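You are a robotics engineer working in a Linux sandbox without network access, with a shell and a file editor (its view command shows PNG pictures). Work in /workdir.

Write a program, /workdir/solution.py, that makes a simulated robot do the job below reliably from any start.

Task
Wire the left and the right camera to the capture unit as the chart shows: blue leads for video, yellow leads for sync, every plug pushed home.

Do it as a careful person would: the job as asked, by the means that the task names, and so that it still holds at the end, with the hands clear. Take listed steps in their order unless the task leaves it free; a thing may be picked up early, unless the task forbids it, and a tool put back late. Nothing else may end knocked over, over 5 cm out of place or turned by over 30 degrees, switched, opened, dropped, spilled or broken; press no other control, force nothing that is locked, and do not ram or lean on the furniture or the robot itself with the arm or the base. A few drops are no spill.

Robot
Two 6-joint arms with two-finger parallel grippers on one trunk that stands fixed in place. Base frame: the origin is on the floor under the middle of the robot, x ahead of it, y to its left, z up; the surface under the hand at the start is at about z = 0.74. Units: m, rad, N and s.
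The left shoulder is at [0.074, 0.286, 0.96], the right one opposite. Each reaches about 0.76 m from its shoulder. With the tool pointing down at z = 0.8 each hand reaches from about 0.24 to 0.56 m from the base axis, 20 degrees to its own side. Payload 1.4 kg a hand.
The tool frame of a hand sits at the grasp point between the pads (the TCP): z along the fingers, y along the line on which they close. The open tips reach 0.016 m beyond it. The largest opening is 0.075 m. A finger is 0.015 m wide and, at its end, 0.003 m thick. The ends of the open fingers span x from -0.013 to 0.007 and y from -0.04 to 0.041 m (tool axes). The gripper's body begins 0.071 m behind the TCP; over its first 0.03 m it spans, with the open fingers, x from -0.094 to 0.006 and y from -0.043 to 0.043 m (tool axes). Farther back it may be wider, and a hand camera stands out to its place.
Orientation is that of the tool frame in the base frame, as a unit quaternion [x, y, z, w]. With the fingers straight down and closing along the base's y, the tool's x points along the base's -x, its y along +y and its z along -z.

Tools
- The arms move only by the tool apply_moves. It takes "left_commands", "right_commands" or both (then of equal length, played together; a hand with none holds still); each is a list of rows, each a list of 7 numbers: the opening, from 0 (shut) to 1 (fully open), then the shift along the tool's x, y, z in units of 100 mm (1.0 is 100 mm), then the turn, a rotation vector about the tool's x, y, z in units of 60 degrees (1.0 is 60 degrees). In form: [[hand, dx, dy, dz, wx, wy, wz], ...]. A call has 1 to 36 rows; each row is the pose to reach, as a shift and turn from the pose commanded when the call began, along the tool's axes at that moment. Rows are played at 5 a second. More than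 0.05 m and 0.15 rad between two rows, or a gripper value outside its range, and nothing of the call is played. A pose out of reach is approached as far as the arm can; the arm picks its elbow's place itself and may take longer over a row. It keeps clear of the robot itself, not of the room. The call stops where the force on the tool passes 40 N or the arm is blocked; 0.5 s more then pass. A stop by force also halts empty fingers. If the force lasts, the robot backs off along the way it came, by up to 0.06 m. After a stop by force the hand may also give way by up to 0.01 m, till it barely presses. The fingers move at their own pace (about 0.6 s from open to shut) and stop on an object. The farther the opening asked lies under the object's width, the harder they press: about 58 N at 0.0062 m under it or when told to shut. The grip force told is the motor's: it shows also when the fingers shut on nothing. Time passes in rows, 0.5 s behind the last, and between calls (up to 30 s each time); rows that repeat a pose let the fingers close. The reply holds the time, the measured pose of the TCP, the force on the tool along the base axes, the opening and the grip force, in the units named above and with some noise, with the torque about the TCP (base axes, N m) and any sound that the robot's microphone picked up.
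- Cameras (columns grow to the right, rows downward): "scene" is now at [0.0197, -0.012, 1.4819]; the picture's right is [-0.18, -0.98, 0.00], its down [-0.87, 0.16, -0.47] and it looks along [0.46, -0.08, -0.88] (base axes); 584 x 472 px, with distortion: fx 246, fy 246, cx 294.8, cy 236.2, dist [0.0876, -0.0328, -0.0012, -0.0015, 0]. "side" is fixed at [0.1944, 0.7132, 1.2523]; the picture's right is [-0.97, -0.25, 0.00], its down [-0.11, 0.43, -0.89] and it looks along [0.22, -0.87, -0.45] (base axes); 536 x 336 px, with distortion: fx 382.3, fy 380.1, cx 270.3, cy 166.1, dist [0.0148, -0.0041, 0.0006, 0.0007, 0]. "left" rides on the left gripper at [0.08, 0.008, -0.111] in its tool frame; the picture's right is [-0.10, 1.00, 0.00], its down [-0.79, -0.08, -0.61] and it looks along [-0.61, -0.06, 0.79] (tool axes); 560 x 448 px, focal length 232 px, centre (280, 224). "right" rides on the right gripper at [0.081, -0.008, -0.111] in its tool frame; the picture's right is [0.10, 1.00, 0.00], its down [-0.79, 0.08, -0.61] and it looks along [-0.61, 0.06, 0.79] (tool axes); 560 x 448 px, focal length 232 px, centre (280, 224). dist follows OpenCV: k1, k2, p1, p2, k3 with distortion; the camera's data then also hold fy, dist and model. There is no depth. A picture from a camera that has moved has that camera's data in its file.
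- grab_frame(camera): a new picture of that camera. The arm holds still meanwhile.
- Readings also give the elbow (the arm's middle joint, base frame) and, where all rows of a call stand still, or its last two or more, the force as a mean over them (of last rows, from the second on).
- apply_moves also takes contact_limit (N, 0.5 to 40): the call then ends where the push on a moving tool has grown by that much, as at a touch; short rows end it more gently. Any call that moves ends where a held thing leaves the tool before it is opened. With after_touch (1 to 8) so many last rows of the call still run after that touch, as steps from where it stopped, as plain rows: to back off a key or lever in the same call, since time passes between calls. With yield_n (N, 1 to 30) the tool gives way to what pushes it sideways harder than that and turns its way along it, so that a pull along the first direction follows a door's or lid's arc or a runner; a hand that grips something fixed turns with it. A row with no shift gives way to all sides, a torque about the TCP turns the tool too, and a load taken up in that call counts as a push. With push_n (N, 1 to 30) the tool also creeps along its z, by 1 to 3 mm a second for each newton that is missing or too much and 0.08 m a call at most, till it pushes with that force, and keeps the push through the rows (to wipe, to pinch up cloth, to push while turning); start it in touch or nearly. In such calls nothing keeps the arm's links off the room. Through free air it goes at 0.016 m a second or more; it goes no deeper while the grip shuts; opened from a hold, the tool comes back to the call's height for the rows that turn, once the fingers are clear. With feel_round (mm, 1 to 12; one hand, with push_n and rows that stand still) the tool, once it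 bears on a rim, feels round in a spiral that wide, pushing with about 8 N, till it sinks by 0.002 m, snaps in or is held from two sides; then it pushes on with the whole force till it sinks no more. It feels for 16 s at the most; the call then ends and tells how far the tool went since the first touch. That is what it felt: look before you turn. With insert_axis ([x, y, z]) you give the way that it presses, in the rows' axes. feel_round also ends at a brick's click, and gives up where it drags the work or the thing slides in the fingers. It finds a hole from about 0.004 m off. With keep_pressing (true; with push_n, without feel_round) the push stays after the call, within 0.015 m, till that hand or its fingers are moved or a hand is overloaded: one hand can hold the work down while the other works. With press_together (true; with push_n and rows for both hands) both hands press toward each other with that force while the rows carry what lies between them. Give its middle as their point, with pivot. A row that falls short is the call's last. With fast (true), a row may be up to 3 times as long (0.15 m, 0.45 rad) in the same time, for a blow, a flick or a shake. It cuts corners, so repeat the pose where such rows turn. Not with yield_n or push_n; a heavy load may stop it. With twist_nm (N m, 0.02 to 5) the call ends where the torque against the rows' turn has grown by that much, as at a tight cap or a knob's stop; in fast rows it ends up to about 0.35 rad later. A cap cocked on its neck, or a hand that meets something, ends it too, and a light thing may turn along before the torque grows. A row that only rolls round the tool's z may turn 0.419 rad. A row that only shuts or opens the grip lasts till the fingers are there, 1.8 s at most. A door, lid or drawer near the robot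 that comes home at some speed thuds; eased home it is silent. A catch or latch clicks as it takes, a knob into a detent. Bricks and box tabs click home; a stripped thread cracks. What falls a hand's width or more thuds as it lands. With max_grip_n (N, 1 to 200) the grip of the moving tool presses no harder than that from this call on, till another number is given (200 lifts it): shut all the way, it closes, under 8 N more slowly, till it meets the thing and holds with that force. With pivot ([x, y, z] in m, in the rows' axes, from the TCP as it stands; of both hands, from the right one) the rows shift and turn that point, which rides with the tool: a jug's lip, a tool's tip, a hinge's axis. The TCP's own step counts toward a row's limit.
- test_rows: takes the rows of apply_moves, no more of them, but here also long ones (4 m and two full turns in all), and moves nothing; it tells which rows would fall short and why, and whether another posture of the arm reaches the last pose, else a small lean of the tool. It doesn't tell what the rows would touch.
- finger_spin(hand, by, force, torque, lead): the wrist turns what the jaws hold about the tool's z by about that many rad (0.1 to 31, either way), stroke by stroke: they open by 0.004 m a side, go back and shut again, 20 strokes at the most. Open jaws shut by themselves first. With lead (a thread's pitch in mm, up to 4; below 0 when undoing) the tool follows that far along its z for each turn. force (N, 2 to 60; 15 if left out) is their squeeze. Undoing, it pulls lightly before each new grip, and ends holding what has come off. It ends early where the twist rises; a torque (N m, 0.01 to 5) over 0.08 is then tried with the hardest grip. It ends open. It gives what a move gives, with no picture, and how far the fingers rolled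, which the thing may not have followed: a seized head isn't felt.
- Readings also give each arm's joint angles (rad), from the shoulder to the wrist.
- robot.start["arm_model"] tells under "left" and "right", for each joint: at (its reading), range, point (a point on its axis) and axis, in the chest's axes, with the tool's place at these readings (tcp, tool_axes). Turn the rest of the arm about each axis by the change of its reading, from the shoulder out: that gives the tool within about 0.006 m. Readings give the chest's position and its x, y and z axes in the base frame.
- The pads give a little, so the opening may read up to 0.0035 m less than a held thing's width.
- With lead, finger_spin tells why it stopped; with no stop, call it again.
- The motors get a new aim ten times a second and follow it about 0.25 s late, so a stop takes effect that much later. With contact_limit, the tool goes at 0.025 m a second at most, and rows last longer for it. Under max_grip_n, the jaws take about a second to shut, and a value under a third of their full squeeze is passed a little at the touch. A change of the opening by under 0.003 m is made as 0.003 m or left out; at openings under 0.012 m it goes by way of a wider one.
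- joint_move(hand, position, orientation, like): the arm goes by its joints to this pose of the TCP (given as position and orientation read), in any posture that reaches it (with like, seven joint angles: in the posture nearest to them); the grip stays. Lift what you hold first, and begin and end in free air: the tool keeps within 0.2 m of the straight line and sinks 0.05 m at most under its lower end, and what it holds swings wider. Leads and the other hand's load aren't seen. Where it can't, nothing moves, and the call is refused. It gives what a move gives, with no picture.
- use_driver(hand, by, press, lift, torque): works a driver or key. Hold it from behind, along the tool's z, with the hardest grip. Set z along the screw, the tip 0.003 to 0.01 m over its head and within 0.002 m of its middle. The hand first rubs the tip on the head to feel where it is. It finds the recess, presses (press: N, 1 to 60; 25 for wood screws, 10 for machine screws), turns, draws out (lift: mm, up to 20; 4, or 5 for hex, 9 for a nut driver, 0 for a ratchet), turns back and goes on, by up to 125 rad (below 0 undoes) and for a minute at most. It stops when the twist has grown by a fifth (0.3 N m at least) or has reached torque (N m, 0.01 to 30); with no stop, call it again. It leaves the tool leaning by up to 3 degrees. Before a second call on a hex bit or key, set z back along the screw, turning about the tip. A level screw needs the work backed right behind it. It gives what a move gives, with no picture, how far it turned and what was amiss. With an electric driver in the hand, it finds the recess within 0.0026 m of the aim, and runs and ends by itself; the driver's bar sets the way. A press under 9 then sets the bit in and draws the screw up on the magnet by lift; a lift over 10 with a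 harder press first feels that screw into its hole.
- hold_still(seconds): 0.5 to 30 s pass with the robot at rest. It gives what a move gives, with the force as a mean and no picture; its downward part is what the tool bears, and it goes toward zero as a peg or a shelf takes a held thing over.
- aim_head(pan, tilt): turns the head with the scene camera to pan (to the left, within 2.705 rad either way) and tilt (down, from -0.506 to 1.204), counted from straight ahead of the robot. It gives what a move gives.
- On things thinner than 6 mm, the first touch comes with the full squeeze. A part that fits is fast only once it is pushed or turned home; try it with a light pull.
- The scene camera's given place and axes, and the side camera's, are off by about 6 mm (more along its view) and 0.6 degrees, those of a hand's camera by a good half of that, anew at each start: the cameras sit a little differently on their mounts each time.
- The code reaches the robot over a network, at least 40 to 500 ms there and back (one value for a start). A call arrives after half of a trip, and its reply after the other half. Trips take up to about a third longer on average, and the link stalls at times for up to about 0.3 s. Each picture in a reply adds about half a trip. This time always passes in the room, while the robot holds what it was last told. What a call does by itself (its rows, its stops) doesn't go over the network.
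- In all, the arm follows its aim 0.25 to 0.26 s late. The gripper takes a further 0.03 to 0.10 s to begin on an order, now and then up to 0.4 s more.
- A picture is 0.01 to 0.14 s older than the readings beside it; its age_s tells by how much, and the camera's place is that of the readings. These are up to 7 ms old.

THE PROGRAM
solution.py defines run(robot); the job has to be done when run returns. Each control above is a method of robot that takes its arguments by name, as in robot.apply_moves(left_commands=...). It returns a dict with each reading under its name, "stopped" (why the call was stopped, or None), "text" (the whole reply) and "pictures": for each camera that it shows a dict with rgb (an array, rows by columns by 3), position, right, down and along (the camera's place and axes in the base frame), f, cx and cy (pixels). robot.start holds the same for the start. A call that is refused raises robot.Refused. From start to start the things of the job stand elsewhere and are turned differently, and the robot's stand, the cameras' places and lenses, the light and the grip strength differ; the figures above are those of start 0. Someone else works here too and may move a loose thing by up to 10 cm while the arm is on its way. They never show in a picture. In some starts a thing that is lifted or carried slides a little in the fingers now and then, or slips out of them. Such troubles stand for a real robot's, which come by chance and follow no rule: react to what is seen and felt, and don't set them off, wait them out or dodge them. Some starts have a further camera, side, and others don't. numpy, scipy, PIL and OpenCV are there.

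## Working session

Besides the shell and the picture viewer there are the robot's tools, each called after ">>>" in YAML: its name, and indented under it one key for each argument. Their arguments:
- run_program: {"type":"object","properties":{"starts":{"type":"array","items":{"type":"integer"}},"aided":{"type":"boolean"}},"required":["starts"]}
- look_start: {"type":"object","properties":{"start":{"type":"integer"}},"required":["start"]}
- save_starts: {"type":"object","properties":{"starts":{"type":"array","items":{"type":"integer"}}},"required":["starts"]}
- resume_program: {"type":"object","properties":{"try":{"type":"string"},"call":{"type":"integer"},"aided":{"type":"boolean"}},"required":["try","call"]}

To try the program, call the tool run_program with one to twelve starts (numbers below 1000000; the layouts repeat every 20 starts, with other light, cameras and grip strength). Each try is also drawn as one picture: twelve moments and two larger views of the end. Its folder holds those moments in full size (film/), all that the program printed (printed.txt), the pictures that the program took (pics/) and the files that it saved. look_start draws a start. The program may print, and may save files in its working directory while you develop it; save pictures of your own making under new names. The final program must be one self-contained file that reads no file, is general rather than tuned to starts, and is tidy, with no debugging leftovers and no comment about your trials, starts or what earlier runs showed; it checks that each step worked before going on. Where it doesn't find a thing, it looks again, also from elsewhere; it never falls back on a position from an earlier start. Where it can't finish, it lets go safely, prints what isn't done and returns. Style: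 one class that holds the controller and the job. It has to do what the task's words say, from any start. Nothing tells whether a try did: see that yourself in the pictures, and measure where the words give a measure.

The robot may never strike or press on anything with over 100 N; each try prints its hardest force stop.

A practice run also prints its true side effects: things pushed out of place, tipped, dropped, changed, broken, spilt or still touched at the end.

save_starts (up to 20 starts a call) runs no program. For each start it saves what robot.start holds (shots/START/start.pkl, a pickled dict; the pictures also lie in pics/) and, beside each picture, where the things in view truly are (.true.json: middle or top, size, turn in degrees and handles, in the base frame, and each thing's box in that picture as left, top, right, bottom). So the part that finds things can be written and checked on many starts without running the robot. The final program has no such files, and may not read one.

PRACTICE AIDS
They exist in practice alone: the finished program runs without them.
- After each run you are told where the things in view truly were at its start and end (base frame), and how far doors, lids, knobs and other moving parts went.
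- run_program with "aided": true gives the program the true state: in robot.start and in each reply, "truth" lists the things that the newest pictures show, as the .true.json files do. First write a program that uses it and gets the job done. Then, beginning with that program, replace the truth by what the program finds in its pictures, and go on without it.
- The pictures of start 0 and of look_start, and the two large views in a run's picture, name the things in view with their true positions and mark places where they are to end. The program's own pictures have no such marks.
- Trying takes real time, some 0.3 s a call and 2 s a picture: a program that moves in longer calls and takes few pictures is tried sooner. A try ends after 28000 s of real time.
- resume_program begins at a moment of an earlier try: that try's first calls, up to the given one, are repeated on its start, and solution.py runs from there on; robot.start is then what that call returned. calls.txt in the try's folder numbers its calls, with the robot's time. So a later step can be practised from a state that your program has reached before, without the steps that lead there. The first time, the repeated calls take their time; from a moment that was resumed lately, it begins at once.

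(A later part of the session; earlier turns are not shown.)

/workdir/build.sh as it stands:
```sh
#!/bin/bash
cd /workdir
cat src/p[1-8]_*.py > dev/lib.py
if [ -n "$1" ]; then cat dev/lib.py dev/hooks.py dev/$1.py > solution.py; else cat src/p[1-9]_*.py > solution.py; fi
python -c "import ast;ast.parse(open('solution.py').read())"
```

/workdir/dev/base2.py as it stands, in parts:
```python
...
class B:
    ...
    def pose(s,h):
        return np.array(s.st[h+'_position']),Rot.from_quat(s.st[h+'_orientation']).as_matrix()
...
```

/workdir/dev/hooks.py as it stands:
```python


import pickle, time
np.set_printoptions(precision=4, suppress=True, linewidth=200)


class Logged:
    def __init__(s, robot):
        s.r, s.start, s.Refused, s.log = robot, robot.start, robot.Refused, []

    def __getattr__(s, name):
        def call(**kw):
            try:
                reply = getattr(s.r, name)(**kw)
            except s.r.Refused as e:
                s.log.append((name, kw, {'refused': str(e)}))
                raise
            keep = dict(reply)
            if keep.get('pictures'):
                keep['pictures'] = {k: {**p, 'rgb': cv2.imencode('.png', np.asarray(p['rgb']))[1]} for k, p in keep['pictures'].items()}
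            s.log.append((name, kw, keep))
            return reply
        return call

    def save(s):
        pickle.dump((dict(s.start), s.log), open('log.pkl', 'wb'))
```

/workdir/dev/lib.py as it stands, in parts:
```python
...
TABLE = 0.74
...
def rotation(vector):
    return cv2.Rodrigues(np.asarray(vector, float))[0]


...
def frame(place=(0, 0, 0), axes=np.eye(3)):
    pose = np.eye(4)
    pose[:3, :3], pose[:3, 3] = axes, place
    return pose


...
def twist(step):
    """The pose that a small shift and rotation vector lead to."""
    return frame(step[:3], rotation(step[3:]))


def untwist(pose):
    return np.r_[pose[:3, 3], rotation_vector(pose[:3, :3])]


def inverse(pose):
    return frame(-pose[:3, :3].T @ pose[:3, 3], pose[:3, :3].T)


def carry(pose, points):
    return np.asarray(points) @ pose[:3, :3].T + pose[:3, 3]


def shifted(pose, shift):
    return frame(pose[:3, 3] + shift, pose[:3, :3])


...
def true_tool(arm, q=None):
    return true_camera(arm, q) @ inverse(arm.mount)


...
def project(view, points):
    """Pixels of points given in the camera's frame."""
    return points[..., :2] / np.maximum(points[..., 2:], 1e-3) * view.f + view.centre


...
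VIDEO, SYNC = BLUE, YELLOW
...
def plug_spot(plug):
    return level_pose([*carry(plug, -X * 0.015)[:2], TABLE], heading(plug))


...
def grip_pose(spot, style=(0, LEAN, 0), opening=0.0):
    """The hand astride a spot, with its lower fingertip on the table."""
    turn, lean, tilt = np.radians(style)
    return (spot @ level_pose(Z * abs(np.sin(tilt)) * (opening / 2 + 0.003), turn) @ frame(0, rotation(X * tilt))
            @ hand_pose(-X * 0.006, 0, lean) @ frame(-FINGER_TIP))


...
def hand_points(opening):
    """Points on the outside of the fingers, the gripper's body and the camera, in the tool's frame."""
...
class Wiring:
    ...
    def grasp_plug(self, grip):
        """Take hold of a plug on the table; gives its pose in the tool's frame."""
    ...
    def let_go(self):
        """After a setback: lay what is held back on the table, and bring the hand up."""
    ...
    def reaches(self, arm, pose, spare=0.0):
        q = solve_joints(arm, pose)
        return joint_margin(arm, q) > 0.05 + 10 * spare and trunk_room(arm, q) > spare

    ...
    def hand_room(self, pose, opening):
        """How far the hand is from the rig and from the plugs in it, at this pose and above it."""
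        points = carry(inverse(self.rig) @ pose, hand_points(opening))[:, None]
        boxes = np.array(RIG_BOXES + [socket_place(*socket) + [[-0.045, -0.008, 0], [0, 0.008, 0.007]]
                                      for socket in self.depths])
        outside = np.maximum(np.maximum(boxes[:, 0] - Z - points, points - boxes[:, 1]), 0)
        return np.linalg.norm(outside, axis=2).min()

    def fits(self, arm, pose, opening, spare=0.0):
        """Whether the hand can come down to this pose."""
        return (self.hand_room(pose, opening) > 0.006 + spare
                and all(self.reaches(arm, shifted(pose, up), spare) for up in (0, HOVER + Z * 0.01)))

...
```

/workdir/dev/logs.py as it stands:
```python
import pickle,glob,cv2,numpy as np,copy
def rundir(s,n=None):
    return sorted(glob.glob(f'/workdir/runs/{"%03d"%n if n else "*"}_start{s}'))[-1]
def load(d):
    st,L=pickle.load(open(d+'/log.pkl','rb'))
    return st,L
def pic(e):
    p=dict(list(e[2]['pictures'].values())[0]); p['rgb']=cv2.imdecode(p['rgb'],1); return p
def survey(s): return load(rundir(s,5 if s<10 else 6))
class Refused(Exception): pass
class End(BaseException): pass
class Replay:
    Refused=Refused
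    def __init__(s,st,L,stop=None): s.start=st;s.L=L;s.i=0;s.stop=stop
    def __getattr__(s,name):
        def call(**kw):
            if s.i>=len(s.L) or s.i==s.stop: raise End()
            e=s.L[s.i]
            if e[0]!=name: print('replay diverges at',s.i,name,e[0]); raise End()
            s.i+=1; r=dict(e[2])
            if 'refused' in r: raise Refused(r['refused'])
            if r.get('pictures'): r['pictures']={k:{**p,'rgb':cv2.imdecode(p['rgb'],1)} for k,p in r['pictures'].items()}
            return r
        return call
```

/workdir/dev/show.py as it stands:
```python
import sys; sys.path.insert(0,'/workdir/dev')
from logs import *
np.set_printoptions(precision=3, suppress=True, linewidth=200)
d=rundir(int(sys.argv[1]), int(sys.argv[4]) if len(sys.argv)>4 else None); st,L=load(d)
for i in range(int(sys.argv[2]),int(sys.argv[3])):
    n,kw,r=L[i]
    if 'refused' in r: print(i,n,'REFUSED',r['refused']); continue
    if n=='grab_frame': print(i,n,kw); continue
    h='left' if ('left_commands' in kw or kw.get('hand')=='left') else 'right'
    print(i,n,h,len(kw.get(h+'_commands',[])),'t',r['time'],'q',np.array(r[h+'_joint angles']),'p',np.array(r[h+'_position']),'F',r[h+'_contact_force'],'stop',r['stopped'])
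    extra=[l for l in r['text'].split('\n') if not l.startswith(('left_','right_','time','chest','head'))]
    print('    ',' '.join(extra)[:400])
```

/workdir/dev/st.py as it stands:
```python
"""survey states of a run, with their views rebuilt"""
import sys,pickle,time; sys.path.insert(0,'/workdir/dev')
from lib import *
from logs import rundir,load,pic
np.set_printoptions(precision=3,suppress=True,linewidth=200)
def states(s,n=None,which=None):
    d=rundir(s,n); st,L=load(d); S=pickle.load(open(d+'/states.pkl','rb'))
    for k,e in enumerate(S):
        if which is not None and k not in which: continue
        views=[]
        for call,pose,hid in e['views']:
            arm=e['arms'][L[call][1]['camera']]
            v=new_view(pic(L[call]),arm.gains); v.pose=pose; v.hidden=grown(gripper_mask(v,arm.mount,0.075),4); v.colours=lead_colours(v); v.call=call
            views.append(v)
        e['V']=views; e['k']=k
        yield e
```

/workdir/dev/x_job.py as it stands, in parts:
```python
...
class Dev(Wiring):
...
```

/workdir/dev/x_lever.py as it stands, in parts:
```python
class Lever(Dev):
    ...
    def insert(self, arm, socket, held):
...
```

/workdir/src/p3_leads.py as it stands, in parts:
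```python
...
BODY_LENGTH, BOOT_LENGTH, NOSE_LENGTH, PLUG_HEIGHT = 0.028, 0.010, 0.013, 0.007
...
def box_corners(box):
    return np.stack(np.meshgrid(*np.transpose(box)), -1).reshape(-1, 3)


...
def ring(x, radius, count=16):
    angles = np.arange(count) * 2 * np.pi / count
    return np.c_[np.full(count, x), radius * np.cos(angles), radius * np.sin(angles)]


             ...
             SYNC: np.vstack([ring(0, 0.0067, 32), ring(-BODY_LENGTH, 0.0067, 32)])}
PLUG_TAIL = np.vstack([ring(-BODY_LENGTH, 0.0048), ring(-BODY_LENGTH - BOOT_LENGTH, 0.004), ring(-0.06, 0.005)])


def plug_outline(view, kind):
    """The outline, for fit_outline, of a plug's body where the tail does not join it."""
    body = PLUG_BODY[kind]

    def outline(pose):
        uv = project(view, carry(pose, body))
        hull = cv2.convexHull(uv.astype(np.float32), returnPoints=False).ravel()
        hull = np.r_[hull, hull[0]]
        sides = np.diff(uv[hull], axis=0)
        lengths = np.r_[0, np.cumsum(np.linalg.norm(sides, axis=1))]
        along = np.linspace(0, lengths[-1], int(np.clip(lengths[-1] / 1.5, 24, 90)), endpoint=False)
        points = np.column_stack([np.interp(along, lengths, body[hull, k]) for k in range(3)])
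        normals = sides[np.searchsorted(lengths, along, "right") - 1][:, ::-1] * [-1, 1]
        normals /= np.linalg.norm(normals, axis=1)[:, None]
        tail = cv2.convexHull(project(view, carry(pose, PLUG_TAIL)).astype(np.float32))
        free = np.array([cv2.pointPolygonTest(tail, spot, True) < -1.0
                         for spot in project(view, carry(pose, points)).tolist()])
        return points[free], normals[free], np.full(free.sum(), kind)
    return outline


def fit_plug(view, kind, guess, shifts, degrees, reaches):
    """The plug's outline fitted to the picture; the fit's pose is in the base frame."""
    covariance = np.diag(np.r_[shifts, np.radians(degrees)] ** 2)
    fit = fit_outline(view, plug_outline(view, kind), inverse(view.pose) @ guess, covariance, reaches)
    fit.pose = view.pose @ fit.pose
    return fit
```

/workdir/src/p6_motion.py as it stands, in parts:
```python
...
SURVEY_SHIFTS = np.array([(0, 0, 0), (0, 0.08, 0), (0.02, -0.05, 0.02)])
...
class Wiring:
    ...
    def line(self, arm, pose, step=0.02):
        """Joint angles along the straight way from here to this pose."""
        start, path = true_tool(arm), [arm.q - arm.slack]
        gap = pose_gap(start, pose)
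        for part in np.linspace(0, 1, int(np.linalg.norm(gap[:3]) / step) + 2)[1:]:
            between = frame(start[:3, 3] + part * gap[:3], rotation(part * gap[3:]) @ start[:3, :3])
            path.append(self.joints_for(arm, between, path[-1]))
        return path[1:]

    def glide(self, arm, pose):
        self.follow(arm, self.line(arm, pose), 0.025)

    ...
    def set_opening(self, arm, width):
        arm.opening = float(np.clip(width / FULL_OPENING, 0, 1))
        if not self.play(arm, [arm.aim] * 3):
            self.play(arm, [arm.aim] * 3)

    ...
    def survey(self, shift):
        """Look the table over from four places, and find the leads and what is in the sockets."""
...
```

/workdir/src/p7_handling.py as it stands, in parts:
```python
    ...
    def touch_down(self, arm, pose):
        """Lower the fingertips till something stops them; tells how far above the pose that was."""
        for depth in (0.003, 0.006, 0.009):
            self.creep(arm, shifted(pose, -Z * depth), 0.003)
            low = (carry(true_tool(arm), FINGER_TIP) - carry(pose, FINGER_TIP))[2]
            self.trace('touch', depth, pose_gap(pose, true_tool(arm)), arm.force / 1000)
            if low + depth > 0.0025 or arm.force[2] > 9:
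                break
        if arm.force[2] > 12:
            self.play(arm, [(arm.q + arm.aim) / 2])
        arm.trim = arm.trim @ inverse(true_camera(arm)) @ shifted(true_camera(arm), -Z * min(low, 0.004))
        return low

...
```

View /workdir/view/a.png

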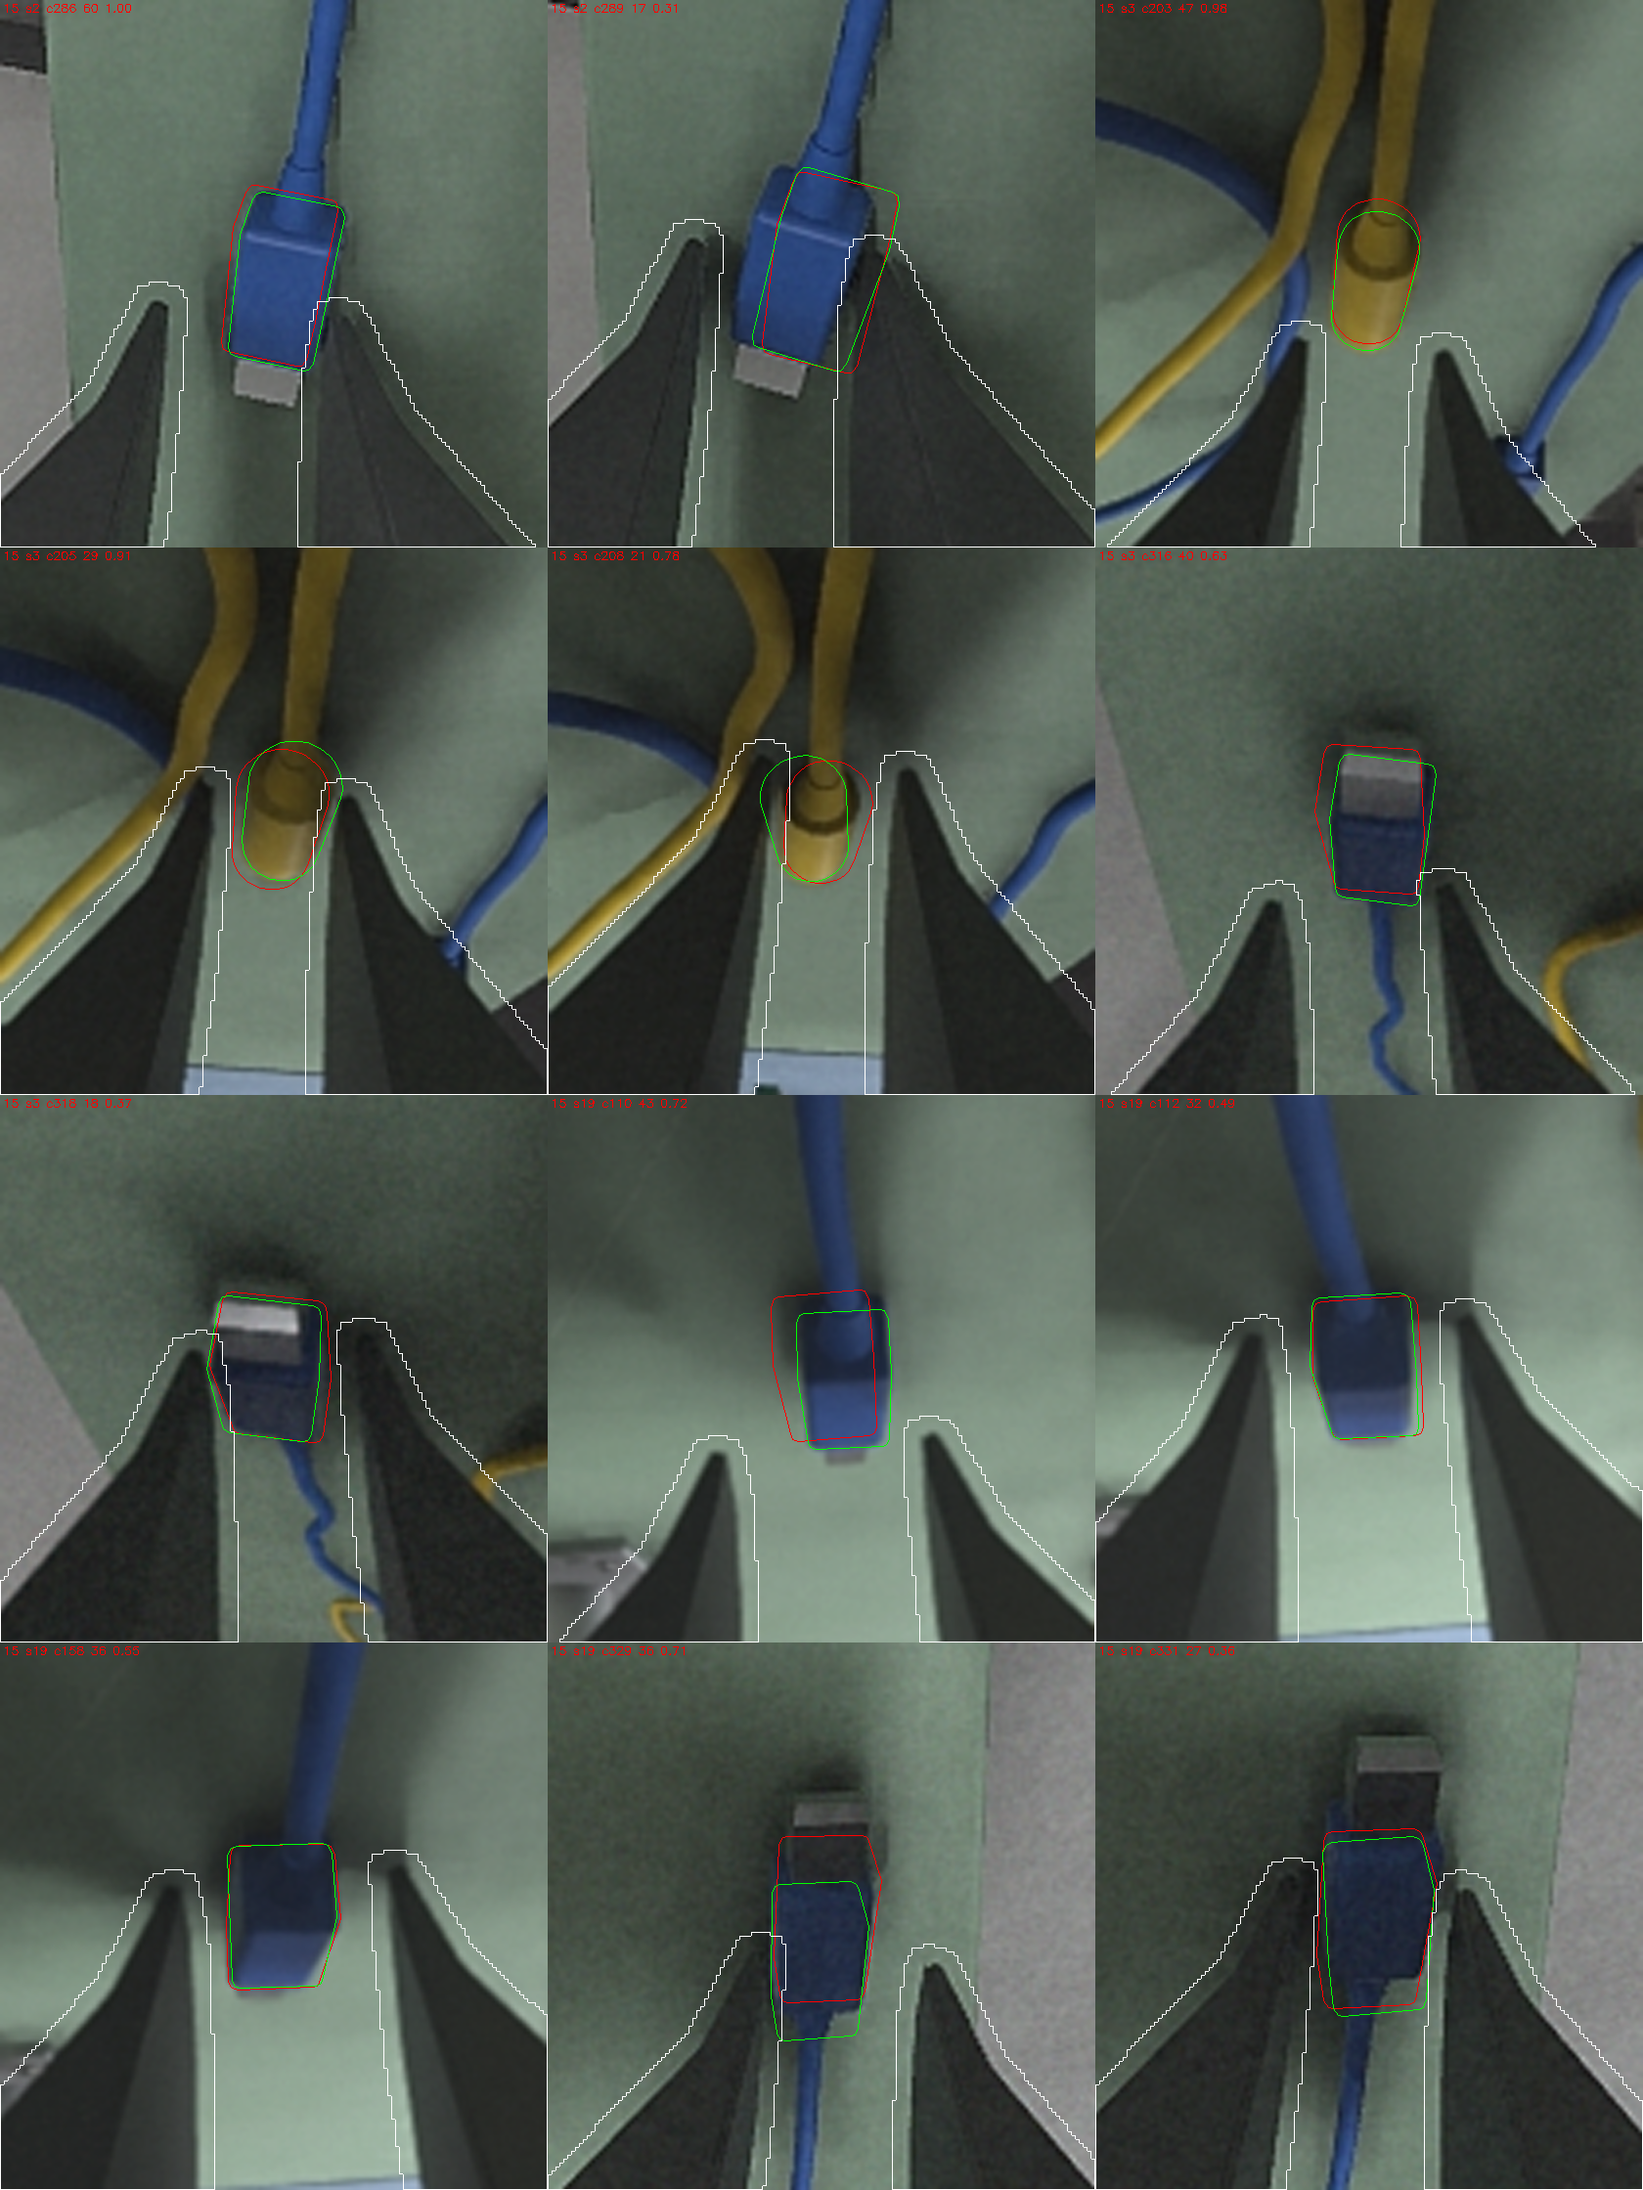

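```bash
cd /workdir/dev; awk '$1>=85 && $1<=106' ../runs/015_start19/trace.txt | cut -c1-200; python - <<'E'
from logs import *
st,L=load(rundir(19,15))
last=None
for i in range(50,200):
    r=L[i][2]
    T=[t for t in (r.get('truth') or []) if t['name']=='video plug' and abs(t['centre'][0]-0.44)<0.05 and 0.1<t['centre'][1]<0.26]
    for t in T:
        k=(t['centre'],t['yaw'],t['tilt'],t.get('foot_top_z'))
        if k!=last: print(i+1,k)
        last=k
print(T)
E
```

```text
85 SURVEY 2 0 c7 byinf pp | 0 c20 byinf pS | 1 c21 by18 pp | 1 c24 by18 pS [-0.3 -0.5]
85 SHIFT 0.12 ('unit', 'right', 0) left 0 (0, 35, -10) 0.0252 [464.9 189.7 747. ] 78.0 [-35.   27.9   0.    0.    0.    0. ]
89 hover 49 0.7903 [  7.9   3.2  -2.1 -12.4 -97.8  16.7]
90 touch 0.003 [  0.3  -3.    1.5  -1.    0.6 -12.2] [-0.8 -1.4  6.6]
91 down 47 0.7015 [  5.2  -3.6  -1.2 -27.4 -57.5 -87.3] [-1.6 -0.2  1.5]
92 shut 0.013
106 SURVEY 3 0 c7 by74 pp | 0 c20 by74 pS | 1 c20 by19 pp | 1 c26 by19 pS [-0.2 -0.4]
106 PLUG IN -0.7 ('unit', 'right', 0) left (0, 35, 0) 0.0312 [427.5 211.9 747. ] 84.0
51 ([0.474, 0.207, 0.748], -20.0, 85, [0.739, 0.757])
64 ([0.473, 0.205, 0.748], -19.0, 86, [0.739, 0.757])
65 ([0.453, 0.185, 0.748], 9.0, 90, [0.74, 0.756])
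67 ([0.454, 0.186, 0.748], 16.0, 90, [0.74, 0.756])
69 ([0.454, 0.186, 0.748], 6.0, 90, [0.74, 0.756])
70 ([0.454, 0.186, 0.748], 9.0, 90, [0.74, 0.756])
72 ([0.454, 0.186, 0.748], 12.0, 90, [0.74, 0.756])
74 ([0.454, 0.186, 0.748], 10.0, 90, [0.74, 0.756])
92 ([0.454, 0.187, 0.749], 171.0, 90, [0.74, 0.758])
93 ([0.452, 0.189, 0.767], 176.0, 91, [0.757, 0.776])
94 ([0.417, 0.208, 0.767], 177.0, 91, [0.757, 0.777])
95 ([0.419, 0.207, 0.751], 175.0, 91, [0.742, 0.761])
97 ([0.419, 0.208, 0.748], 81.0, 88, [0.74, 0.757])
113 ([0.418, 0.208, 0.748], 82.0, 88, [0.74, 0.757])
115 ([0.418, 0.208, 0.748], 81.0, 88, [0.74, 0.757])
116 ([0.418, 0.208, 0.748], 79.0, 88, [0.74, 0.757])
117 ([0.418, 0.208, 0.748], 80.0, 88, [0.74, 0.757])
118 ([0.418, 0.208, 0.748], 81.0, 88, [0.74, 0.757])
136 ([0.421, 0.208, 0.749], 54.0, 88, [0.74, 0.758])
137 ([0.422, 0.208, 0.748], 75.0, 88, [0.74, 0.757])
138 ([0.422, 0.209, 0.748], 62.0, 88, [0.74, 0.757])
139 ([0.423, 0.209, 0.748], 74.0, 89, [0.74, 0.757])
140 ([0.422, 0.209, 0.748], 83.0, 89, [0.74, 0.757])
141 ([0.423, 0.209, 0.748], 73.0, 89, [0.74, 0.757])
159 ([0.421, 0.21, 0.748], 108.0, 89, [0.74, 0.757])
160 ([0.426, 0.21, 0.751], -8.0, 90, [0.74, 0.761])
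161 ([0.425, 0.209, 0.758], -67.0, 94, [0.749, 0.768])
162 ([0.434, 0.21, 0.751], -11.0, 90, [0.74, 0.761])
163 ([0.43, 0.21, 0.751], 0.0, 90, [0.74, 0.762])
164 ([0.434, 0.211, 0.749], -7.0, 89, [0.74, 0.759])
182 ([0.434, 0.213, 0.749], -3.0, 91, [0.742, 0.757])
183 ([0.413, 0.121, 0.803], -88.0, 91, [0.795, 0.81])
185 ([0.459, 0.115, 0.805], -89.0, 89, [0.798, 0.812])
187 ([0.429, 0.12, 0.791], -88.0, 90, [0.783, 0.798])
188 ([0.446, 0.115, 0.794], -89.0, 90, [0.787, 0.801])
190 ([0.462, 0.115, 0.795], -89.0, 91, [0.787, 0.802])
191 ([0.467, 0.116, 0.795], -89.0, 91, [0.787, 0.802])
192 ([0.473, 0.116, 0.795], -89.0, 91, [0.787, 0.802])
194 ([0.472, 0.116, 0.795], -89.0, 91, [0.787, 0.802])
[{'name': 'video plug', 'centre': [0.472, 0.116, 0.795], 'size': [0.016, 0.014, 0.051], 'yaw': -89.0, 'tilt': 91, 'foot_top_z': [0.787, 0.802]}]
```

```bash
cd /workdir; sed -n 100,110p runs/015_start19/calls.txt | cut -c1-160; ls runs/015_start19; cat dev/logs.py | head -50; python - <<'E'
import sys; sys.path.insert(0,'dev')
from logs import *
st,L=load(rundir(19,15))
print([(i,L[i][0],L[i][2].get('time')) for i in range(100,108)])
from lib import *
for lean in (35,10):
  for roll in (45,50,55,60):
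    plug=frame(Z*(TABLE+0.008)); tool=grip_pose(plug_spot(plug),(0,lean,0)); held=inverse(tool)@plug
    g=plug@frame(0,rotation(X*np.radians(roll)))@inverse(held)
    print(lean,roll,(carry(g,hand_points(0.013))[:,2].min()-TABLE).round(4),(carry(g,hand_points(0.027))[:,2].min()-TABLE).round(4))
E
```

```text
100 224.0 s grab_frame
101 227.3 s apply_moves
102 227.3 s grab_frame
103 231.2 s apply_moves
104 231.3 s grab_frame
105 234.6 s apply_moves
106 234.6 s grab_frame
107 247.3 s apply_moves
108 252.5 s apply_moves
109 254.9 s apply_moves
110 254.9 s grab_frame
calls.txt
film
film.png
log.pkl
map00.png
map01.png
map02.png
map03.png
map04.png
map05.png
map06.png
map07.png
map08.png
map09.png
map10.png
map11.png
map12.png
map13.png
map14.png
map15.png
map16.png
map17.png
pics
printed.txt
solution.py
states.pkl
trace.txt
import pickle,glob,cv2,numpy as np,copy
def rundir(s,n=None):
    return sorted(glob.glob(f'/workdir/runs/{"%03d"%n if n else "*"}_start{s}'))[-1]
def load(d):
    st,L=pickle.load(open(d+'/log.pkl','rb'))
    return st,L
def pic(e):
    p=dict(list(e[2]['pictures'].values())[0]); p['rgb']=cv2.imdecode(p['rgb'],1); return p
def survey(s): return load(rundir(s,5 if s<10 else 6))
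class Refused(Exception): pass
class End(BaseException): pass
class Replay:
    Refused=Refused
    def __init__(s,st,L,stop=None): s.start=st;s.L=L;s.i=0;s.stop=stop
    def __getattr__(s,name):
        def call(**kw):
            if s.i>=len(s.L) or s.i==s.stop: raise End()
            e=s.L[s.i]
            if e[0]!=name: print('replay diverges at',s.i,name,e[0]); raise End()
            s.i+=1; r=dict(e[2])
            if 'refused' in r: raise Refused(r['refused'])
            if r.get('pictures'): r['pictures']={k:{**p,'rgb':cv2.imdecode(p['rgb'],1)} for k,p in r['pictures'].items()}
            return r
        return call
[(100, 'apply_moves', 227.3), (101, 'grab_frame', None), (102, 'apply_moves', 231.2), (103, 'grab_frame', None), (104, 'apply_moves', 234.6), (105, 'grab_frame', None), (106, 'apply_moves', 247.3), (107, 'apply_moves', 252.5)]
35 45 -0.0043 -0.0092
35 50 -0.0043 -0.0097
35 55 -0.0042 -0.01
35 60 -0.0041 -0.0102
10 45 -0.0043 -0.0092
10 50 -0.0043 -0.0097
10 55 -0.0042 -0.01
10 60 -0.0041 -0.0102
```

```bash
cd /workdir; python - <<'E'
def sub(f,a,b):
    s=open(f).read(); assert s.count(a)==1,(f,a,s.count(a)); open(f,'w').write(s.replace(a,b))
sub('src/p6_motion.py',"""        for part in np.linspace(0, 1, int(np.linalg.norm(gap[:3]) / step) + 2)[1:]:
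""","""        count = max(np.linalg.norm(gap[:3]) / step, np.linalg.norm(gap[3:]) / 0.2)
        for part in np.linspace(0, 1, int(count) + 2)[1:]:
""")
E
cat > dev/x_roll.py <<'E'


import copy
def run(robot):
    robot = Logged(robot)
    w = Dev(robot) if 'arm_model' in robot.start else None
    S = pickle.load(open('/workdir/runs/015_start19/states.pkl', 'rb'))[3]
    if w is None:
        st = pickle.load(open('/workdir/runs/015_start19/log.pkl', 'rb'))[0]
        keep, robot.start = robot.start, st
        w = Dev(robot); robot.start = keep
    w.out = open('trace.txt', 'w'); w.states = []
    w.rig, w.arms, w.depths, w.leads = S['rig'], S['arms'], S['depths'], S['leads']
    arm = w.arms['left']
    def truth(tag):
        r = robot.grab_frame(camera='left')
        T = [t for t in r['truth'] if t['name'] == 'video plug' and t['centre'][1] > 0.05 and t['centre'][0] > 0.33]
        print(tag, len(robot.log), [(t['centre'], t['yaw'], t['tilt'], t['foot_top_z']) for t in T])
    def take():
        lead, end = next((L, e) for L in w.leads for e in L.ends if L.kind == VIDEO and not e.socket and e.pose[0, 3] > 0.33 and e.pose[1, 3] > 0.05)
        g = Record(lead=lead, kind=VIDEO, end=end, direct=False, index=0, spot=plug_spot(end.pose), arm=arm, style=(0, 35, 0), opening=0.031, socket=None)
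        g.pose = grip_pose(g.spot, g.style, g.opening)
        return g, w.grasp_plug(g)
    def roll(g, plug, deg, lift):
        tool = shifted(true_tool(arm), Z * lift); rolled = tool @ plug @ frame(0, rotation(X * np.radians(deg)))
        print('width', arm.width, 'reach', w.reaches(arm, rolled @ inverse(plug)), w.hand_room(rolled @ inverse(plug), 0.03))
        w.glide(arm, tool); w.glide(arm, rolled @ inverse(plug)); truth('rolled')
        w.set_opening(arm, 0.024); truth('opened')
        w.glide(arm, shifted(true_tool(arm), rolled[:3, 2] * 0.03)); truth('withdrawn %d' % deg)
        w.survey(SURVEY_SHIFTS[0])
    try:
        for deg, lift in ((0, 0.025), (55, 0.014), (55, 0.014), (55, 0.014)):
            try:
                g, plug = take(); roll(g, plug, deg, lift)
            except Setback as e:
                print('setback', e); w.let_go(); w.survey(SURVEY_SHIFTS[0])
    finally:
        robot.save(); w.out.close(); pickle.dump(w.states, open('states.pkl', 'wb'))
E
./build.sh x_roll
```

```text
(no output)
```

>>> resume_program:
  try: "015_start19"
  call: 106
  aided: true

```text
start 19: the program crashed; ended at 235 s after 0 calls; force stops 0; side effects: none; picture: runs/016_start19/film.png
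truly, at the start (base frame, m): video lead middle [0.231, 0.068, 0.743]; video plug middle [0.249, 0.316, 0.747], turned -4.0 degrees; video plug middle [0.213, -0.18, 0.747], turned 176.0 degrees; sync lead middle [0.416, 0.203, 0.743]; sync plug middle [0.391, 0.462, 0.747], turned 1.0 degrees; sync plug middle [0.49, -0.045, 0.747], turned -155.0 degrees; video lead middle [0.401, -0.033, 0.743]; video plug middle [0.431, 0.213, 0.747], turned -14.0 degrees; video plug middle [0.386, -0.28, 0.747], turned 177.0 degrees; sync lead middle [0.377, 0.122, 0.743]; sync plug middle [0.345, 0.381, 0.747], turned 7.0 degrees; sync plug middle [0.414, -0.136, 0.747], turned -168.0 degrees
truly, at the end (base frame, m): video lead middle [0.231, 0.068, 0.743]; video plug middle [0.249, 0.316, 0.747], turned -4.0 degrees; video plug middle [0.213, -0.18, 0.747], turned 176.0 degrees; sync lead middle [0.396, 0.164, 0.756]; sync plug middle [0.473, 0.312, 0.8], turned -90.0 degrees; sync plug middle [0.49, -0.059, 0.747], turned -157.0 degrees; video lead middle [0.379, -0.016, 0.758]; video plug middle [0.419, 0.208, 0.748], turned 81.0 degrees; video plug middle [0.472, -0.132, 0.8], turned -90.0 degrees; sync lead middle [0.376, 0.121, 0.744]; sync plug middle [0.345, 0.381, 0.747], turned 7.0 degrees; sync plug middle [0.415, -0.136, 0.747], turned -170.0 degrees
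Traceback (most recent call last):
  File "solution.py", line 1516, in run
    w = Dev(robot) if 'arm_model' in robot.start else None
        ^^^
NameError: name 'Dev' is not defined
```

```bash
cd /workdir; python - <<'E'
s=open('dev/x_job.py').read()
i=s.index('def run(robot)')
open('dev/hooks.py','a').write(s[:i]); open('dev/x_job.py','w').write('\n\n'+s[i:])
E
./build.sh x_roll; grep -c "class Dev" solution.py
```

```text
1
```

>>> resume_program:
  try: "015_start19"
  call: 106
  aided: true

```text
start 19: the program ran to its end; ended at 412 s after 79 calls; force stops 0; side effects: none; picture: runs/017_start19/film.png
truly, at the start (base frame, m): video lead middle [0.231, 0.068, 0.743]; video plug middle [0.249, 0.316, 0.747], turned -4.0 degrees; video plug middle [0.213, -0.18, 0.747], turned 176.0 degrees; sync lead middle [0.416, 0.203, 0.743]; sync plug middle [0.391, 0.462, 0.747], turned 1.0 degrees; sync plug middle [0.49, -0.045, 0.747], turned -155.0 degrees; video lead middle [0.401, -0.033, 0.743]; video plug middle [0.431, 0.213, 0.747], turned -14.0 degrees; video plug middle [0.386, -0.28, 0.747], turned 177.0 degrees; sync lead middle [0.377, 0.122, 0.743]; sync plug middle [0.345, 0.381, 0.747], turned 7.0 degrees; sync plug middle [0.414, -0.136, 0.747], turned -168.0 degrees
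truly, at the end (base frame, m): video lead middle [0.231, 0.068, 0.743]; video plug middle [0.249, 0.316, 0.747], turned -4.0 degrees; video plug middle [0.213, -0.18, 0.747], turned 176.0 degrees; sync lead middle [0.395, 0.163, 0.756]; sync plug middle [0.473, 0.312, 0.8], turned -90.0 degrees; sync plug middle [0.49, -0.059, 0.747], turned -155.0 degrees; video lead middle [0.379, -0.01, 0.757]; video plug middle [0.423, 0.215, 0.749], turned -9.0 degrees; video plug middle [0.472, -0.132, 0.8], turned -90.0 degrees; sync lead middle [0.376, 0.121, 0.744]; sync plug middle [0.345, 0.381, 0.747], turned 7.0 degrees; sync plug middle [0.415, -0.136, 0.747], turned -170.0 degrees
width 0.013 reach True 0.030040016554942203
rolled 10 [([0.42, 0.209, 0.77], 76.0, 89, [0.761, 0.779])]
opened 12 [([0.422, 0.21, 0.75], -6.0, 90, [0.74, 0.761])]
withdrawn 0 14 [([0.422, 0.211, 0.75], -6.0, 90, [0.74, 0.761])]
width 0.013 reach False 0.0
setback a pose is out of the left arm's reach
width 0.0131 reach False 0.0
setback a pose is out of the left arm's reach
width 0.0131 reach False 0.0
setback a pose is out of the left arm's reach
```

```bash
cd /workdir; python dev/show.py 0 232 238 15 | cut -c1-220; awk '$1>=232 && $1<=240' runs/015_start0/trace.txt | cut -c1-160; python dev/show.py 13 320 326 15 | cut -c1-220;  awk '$1>=320 && $1<=327' runs/015_start13/trace.txt | cut -c1-160; awk '$1>=272 && $1<=286' runs/015_start13/trace.txt | cut -c1-160; awk '$1>=332 && $1<=340' runs/015_start3/trace.txt | cut -c1-160
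```

```text
232 apply_moves right 9 t 583.4 q [ 0.532  0.218  0.     2.571 -0.126  1.129 -0.723] p [ 0.294 -0.111  0.783] F [0.5, -1.2, 2.7] stop None
     right joints allow a turn about the tool's z of: [2.967, -1.222]
233 grab_frame {'camera': 'right'}
234 apply_moves right 12 t 586.9 q [ 0.525  0.312  0.     2.588 -0.237  1.127 -0.723] p [ 0.294 -0.112  0.762] F [-2.8, -3.0, 11.5] stop None
     right joints allow a turn about the tool's z of: [2.967, -1.222]
235 apply_moves right 3 t 587.8 q [ 0.524  0.311  0.     2.588 -0.248  1.124 -0.724] p [ 0.297 -0.11   0.764] F [-0.3, 0.5, 0.8] stop stopped in row 1 (right hand): the force on the tool passed its limit at 40 N (the rea
     right joints allow a turn about the tool's z of: [2.967, -1.222] stops so far: 1, the hardest at 40 N stopped in row 1 (right hand): the force on the tool passed its limit at 40 N (the readings are from after the st
236 joint_move left 0 t 588.7 q [-0.607  0.073  0.     1.81   1.269  1.567 -0.08 ] p [0.259 0.442 0.965] F [0.8, 0.6, 0.4] stop None
     stops so far: 1, the hardest at 40 N
237 joint_move right 0 t 589.6 q [ 0.524  0.311  0.     2.588 -0.248  1.124 -0.724] p [ 0.297 -0.11   0.764] F [0.3, -0.3, 0.7] stop None
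     stops so far: 1, the hardest at 40 N
234 cable 0.8998 0.002
235 touch 0.003 [-1.5  0.   0.7 -2.6  2.9 -0.6] [-2.8 -3.  11.5]
239 shut 0.0029
320 grab_frame {'camera': 'left'}
321 apply_moves left 13 t 751.9 q [ 0.878  0.442  0.     2.395 -0.276  1.25  -0.353] p [ 0.26  -0.     0.762] F [-3.7, 6.9, 11.2] stop None
     left joints allow a turn about the tool's z of: [0.873, -0.698] stops so far: 1
322 grab_frame {'camera': 'left'}
323 apply_moves left 3 t 752.9 q [ 0.876  0.443  0.     2.395 -0.286  1.25  -0.351] p [ 0.262 -0.002  0.763] F [0.5, 0.6, 0.6] stop stopped in row 1 (left hand): the force on the tool passed its limit at 40 N (the readin
     left joints allow a turn about the tool's z of: [0.873, -0.698] stops so far: 2, the hardest at 40 N stopped in row 1 (left hand): the force on the tool passed its limit at 40 N (the readings are from after the stop
324 joint_move left 0 t 753.7 q [ 0.876  0.442  0.     2.395 -0.286  1.25  -0.351] p [ 0.262 -0.002  0.763] F [-0.2, 0.1, -0.1] stop None
     stops so far: 2, the hardest at 40 N
325 joint_move right 0 t 754.5 q [-0.531  0.017  0.     1.848  1.241  1.611 -0.04 ] p [ 0.264 -0.429  0.969] F [-0.3, 0.0, 0.3] stop None
     stops so far: 2, the hardest at 40 N
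321 hover 57 0.9344 [ 6.5  0.4  0.4 -2.  27.8 25.1]
322 touch 0.003 [ 0.6  2.1  2.1  2.4  7.4 11.5] [-3.7  6.9 11.2]
323 down 55 0.9016 [  1.9   0.1  -1.  -15.3  17.1  -7.2] [-0.2  0.6  2.1]
327 shut 0.015
272 held 0 57 0.9048 [  2.1   0.1   0.3   3.2 -37.7  -6.3] [-1.1  0.1 -1.   3.1 -6.  -6.4] [6.2]
273 feel 0.008 [1.8] [-5.8  0.8 -0.1]
274 face [1.2]
277 held 0 54 0.8308 [ 0.1  0.   0.1 -6.6  0.6 -1. ] [-2.2  0.2 -0.4 -3.4 -5.3 -7.4] [4.9]
278 stroke [0.  0.5] [ 1.8  0.1 -0.6 -5.4 14.6  0.3]
279 push 8 [ 4.5  0.  -0.2 -5.6  7.4  2. ] False
280 push 20 [ 9.4 -0.5 -0.  -5.1 22.3  1.1] False
283 push 24 [13.  -0.2  0.4 -3.7  9.7  1.9] True
334 hover 42 0.6269 [ -2.8  -0.9   0.2  -4.5   6.9 -88.4]
335 touch 0.003 [ 0.6  0.4  2.2 -1.9  4.8 17.8] [-5.3  7.2 11.2]
336 down 37 0.5522 [ -2.6  -0.4  -0.5  -3.5 -18.1 -16.6] [-0.1  0.5  2.2]
340 shut 0.015
```

```bash
cd /workdir; python - <<'E'
def sub(f,a,b):
    s=open(f).read(); assert s.count(a)==1,(f,a,s.count(a)); open(f,'w').write(s.replace(a,b))
sub('src/p3_leads.py','''ring(-0.06, 0.005)])
''','''ring(-0.06, 0.005)])
PLUG_NOSE = box_corners([[0, -0.006, -0.004], [NOSE_LENGTH, 0.006, 0.004]])
''')
sub('src/p3_leads.py','''where the tail does not join it."""''','''where neither its tail nor its nose covers it."""''')
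sub('src/p3_leads.py','''        tail = cv2.convexHull(project(view, carry(pose, PLUG_TAIL)).astype(np.float32))
        free = np.array([cv2.pointPolygonTest(tail, spot, True) < -1.0
                         for spot in project(view, carry(pose, points)).tolist()])
''','''        faces_camera = pose[:3, 0] @ pose[:3, 3] < 0
        covers = [cv2.convexHull(project(view, carry(pose, part)).astype(np.float32))
                  for part in (PLUG_TAIL, PLUG_NOSE)[:1 + faces_camera]]
        free = np.array([all(cv2.pointPolygonTest(cover, spot, True) < -1.0 for cover in covers)
                         for spot in project(view, carry(pose, points)).tolist()])
''')
sub('src/p7_handling.py',"if arm.force[2] > 12:","if arm.force[2] > 9:")
E
./build.sh x_job; cd dev; OMP_NUM_THREADS=1 python fits.py 15:2:144,150,155,289 15:3:205,208,316,318 15:19:329,331 15:0:211,216 | tail -1; cat > t20.py <<'E'
from st import *
D=pickle.load(open('/tmp/fits.pkl','rb'))
for a,c,view,kind,guess,r in D:
    view=Record(**vars(view))
    if r[1]==[1,4,1]:
        pad=frame(-X*0.012)
        out=[]
        for up,pitch in product((0,-0.004,0.004),(0,-0.2,0.2,-0.45,0.45)):
            f=fit_plug(view,kind,guess@pad@twist([0,0,up,0,pitch,0])@inverse(pad),*r); out.append((f.hits,round(f.share,2),up,pitch,untwist(inverse(guess)@f.pose)*1000))
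    else:
        out=[]
        for x,y in product((0,-0.005,0.005),(0,-0.004,0.004)):
            f=fit_plug(view,kind,guess@frame([x,y,0]),*r); out.append((f.hits,round(f.share,2),x,y,untwist(inverse(guess)@f.pose)*1000))
    print(a,c,out[0]); 
    for o in sorted(out,key=lambda o:-o[0]*o[1])[:2]: print('      ',o)
E
sed -i 's/dump.append((a.rsplit(.:.,1)\[0\],c,view,kind,guess,r))/dump.append((a.rsplit(":",1)[0],c,view,kind,guess,r))/' fits.py; python t20.py
```

```text
seated 5 surveys 7
15:2 144 (10, 0.16, 0, 0, array([   0.764,    0.124,    1.372,    3.673, -105.023,    0.322]))
       (39, 0.63, -0.004, 0, array([  0.94 ,  -0.052,  -5.967,   2.238, -66.993,  -7.375]))
       (37, 0.6, -0.004, -0.2, array([  1.436,  -0.063,  -5.967,   1.961, -92.187,  -6.906]))
15:2 150 (35, 0.56, 0, 0, array([ 0.074,  0.103, -0.522,  4.915, 55.995,  9.719]))
       (63, 0.83, 0, -0.45, array([   0.916,    0.095,    1.04 ,    3.708, -395.34 ,   15.674]))
       (62, 0.83, 0, -0.2, array([   0.165,    0.194,    0.92 ,   -0.515, -326.736,   15.277]))
15:2 155 (33, 0.53, 0, 0, array([  0.064,  -0.381,   0.019, -22.101,  10.141, -22.758]))
       (63, 0.83, 0, -0.45, array([   0.561,    0.141,    1.763,   -2.206, -444.87 ,   12.849]))
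       (58, 0.77, -0.004, -0.2, array([  -0.719,    0.339,    1.585,   -3.387, -356.139,   13.02 ]))
15:2 289 (17, 0.31, 0, 0, array([ -0.508,  -1.912,   0.012,  -2.593,  -2.668, -85.771]))
       (61, 0.94, -0.005, 0, array([  1.208,  -5.997,  -1.918,   6.58 ,  19.894, -82.43 ]))
       (60, 0.92, 0, -0.004, array([  1.338,  -6.027,  -2.006,   6.828,  14.855, -82.702]))
15:3 205 (29, 0.91, 0, 0, array([-2.206,  1.581, -1.114,  0.878, 26.853, -0.862]))
       (29, 0.91, 0, 0, array([-2.206,  1.581, -1.114,  0.878, 26.853, -0.862]))
       (29, 0.91, -0.005, 0, array([-4.205,  1.521, -0.551, -0.965, 29.463, -2.663]))
15:3 208 (21, 0.78, 0, 0, array([ -0.39 ,  -1.584,  -0.096,   3.397, -10.421,  90.659]))
       (21, 0.88, -0.005, 0, array([-2.839, -1.873,  0.466,  2.608,  6.952, 18.225]))
       (21, 0.88, 0.005, 0, array([ 3.509, -1.523, -0.981,  2.699, 28.049, 26.738]))
15:3 316 (40, 0.85, 0, 0, array([ -2.047,  -2.543,   0.644,   8.928,   8.101, -91.696]))
       (40, 0.91, 0, -0.004, array([ -1.926,  -2.516,   0.647, -13.303,  15.993, -80.187]))
       (40, 0.91, 0, 0.004, array([ -1.9  ,  -2.558,   0.669, -15.19 ,  15.983, -82.011]))
15:3 318 (17, 0.63, 0, 0, array([ -1.589,   0.732,  -0.006,  13.967, -22.891, -56.073]))
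       (18, 0.69, 0.005, -0.004, array([ -0.302,   0.731,   0.434,   7.922, -21.019, -43.109]))
       (18, 0.67, 0, 0.004, array([ -1.48 ,   0.781,  -0.035,  10.024, -26.997, -53.886]))
15:19 329 (36, 0.9, 0, 0, array([-2.367,  1.183,  0.176, -6.699, 14.356, 22.622]))
       (36, 0.9, 0, 0, array([-2.367,  1.183,  0.176, -6.699, 14.356, 22.622]))
       (36, 0.9, 0, -0.004, array([-2.371,  1.155,  0.185, -8.215, 16.318, 18.524]))
15:19 331 (48, 0.83, 0, 0, array([  5.248,  -0.585,  -0.735,   1.93 , -42.192,  -0.984]))
       (49, 0.86, 0, 0.004, array([  5.39 ,  -0.527,  -0.578,  -1.604, -39.858,  -0.754]))
       (48, 0.83, 0, 0, array([  5.248,  -0.585,  -0.735,   1.93 , -42.192,  -0.984]))
15:0 211 (41, 0.63, 0, 0, array([   0.826,   -0.048,    0.236,   -6.259, -128.91 ,    5.211]))
       (41, 0.63, 0, 0, array([   0.826,   -0.048,    0.236,   -6.259, -128.91 ,    5.211]))
       (41, 0.63, 0.004, 0, array([   0.307,   -0.067,    0.504,   -7.737, -130.732,    6.245]))
15:0 216 (46, 0.66, 0, 0, array([   0.029,   -0.01 ,    0.52 ,   -6.86 , -129.864,   -8.905]))
       (50, 0.7, 0, -0.2, array([   0.107,    0.133,    0.665,    5.616, -160.71 ,   -1.235]))
       (48, 0.66, 0, -0.45, array([   0.416,    0.157,    1.934,   -0.657, -441.124,  -22.852]))
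```

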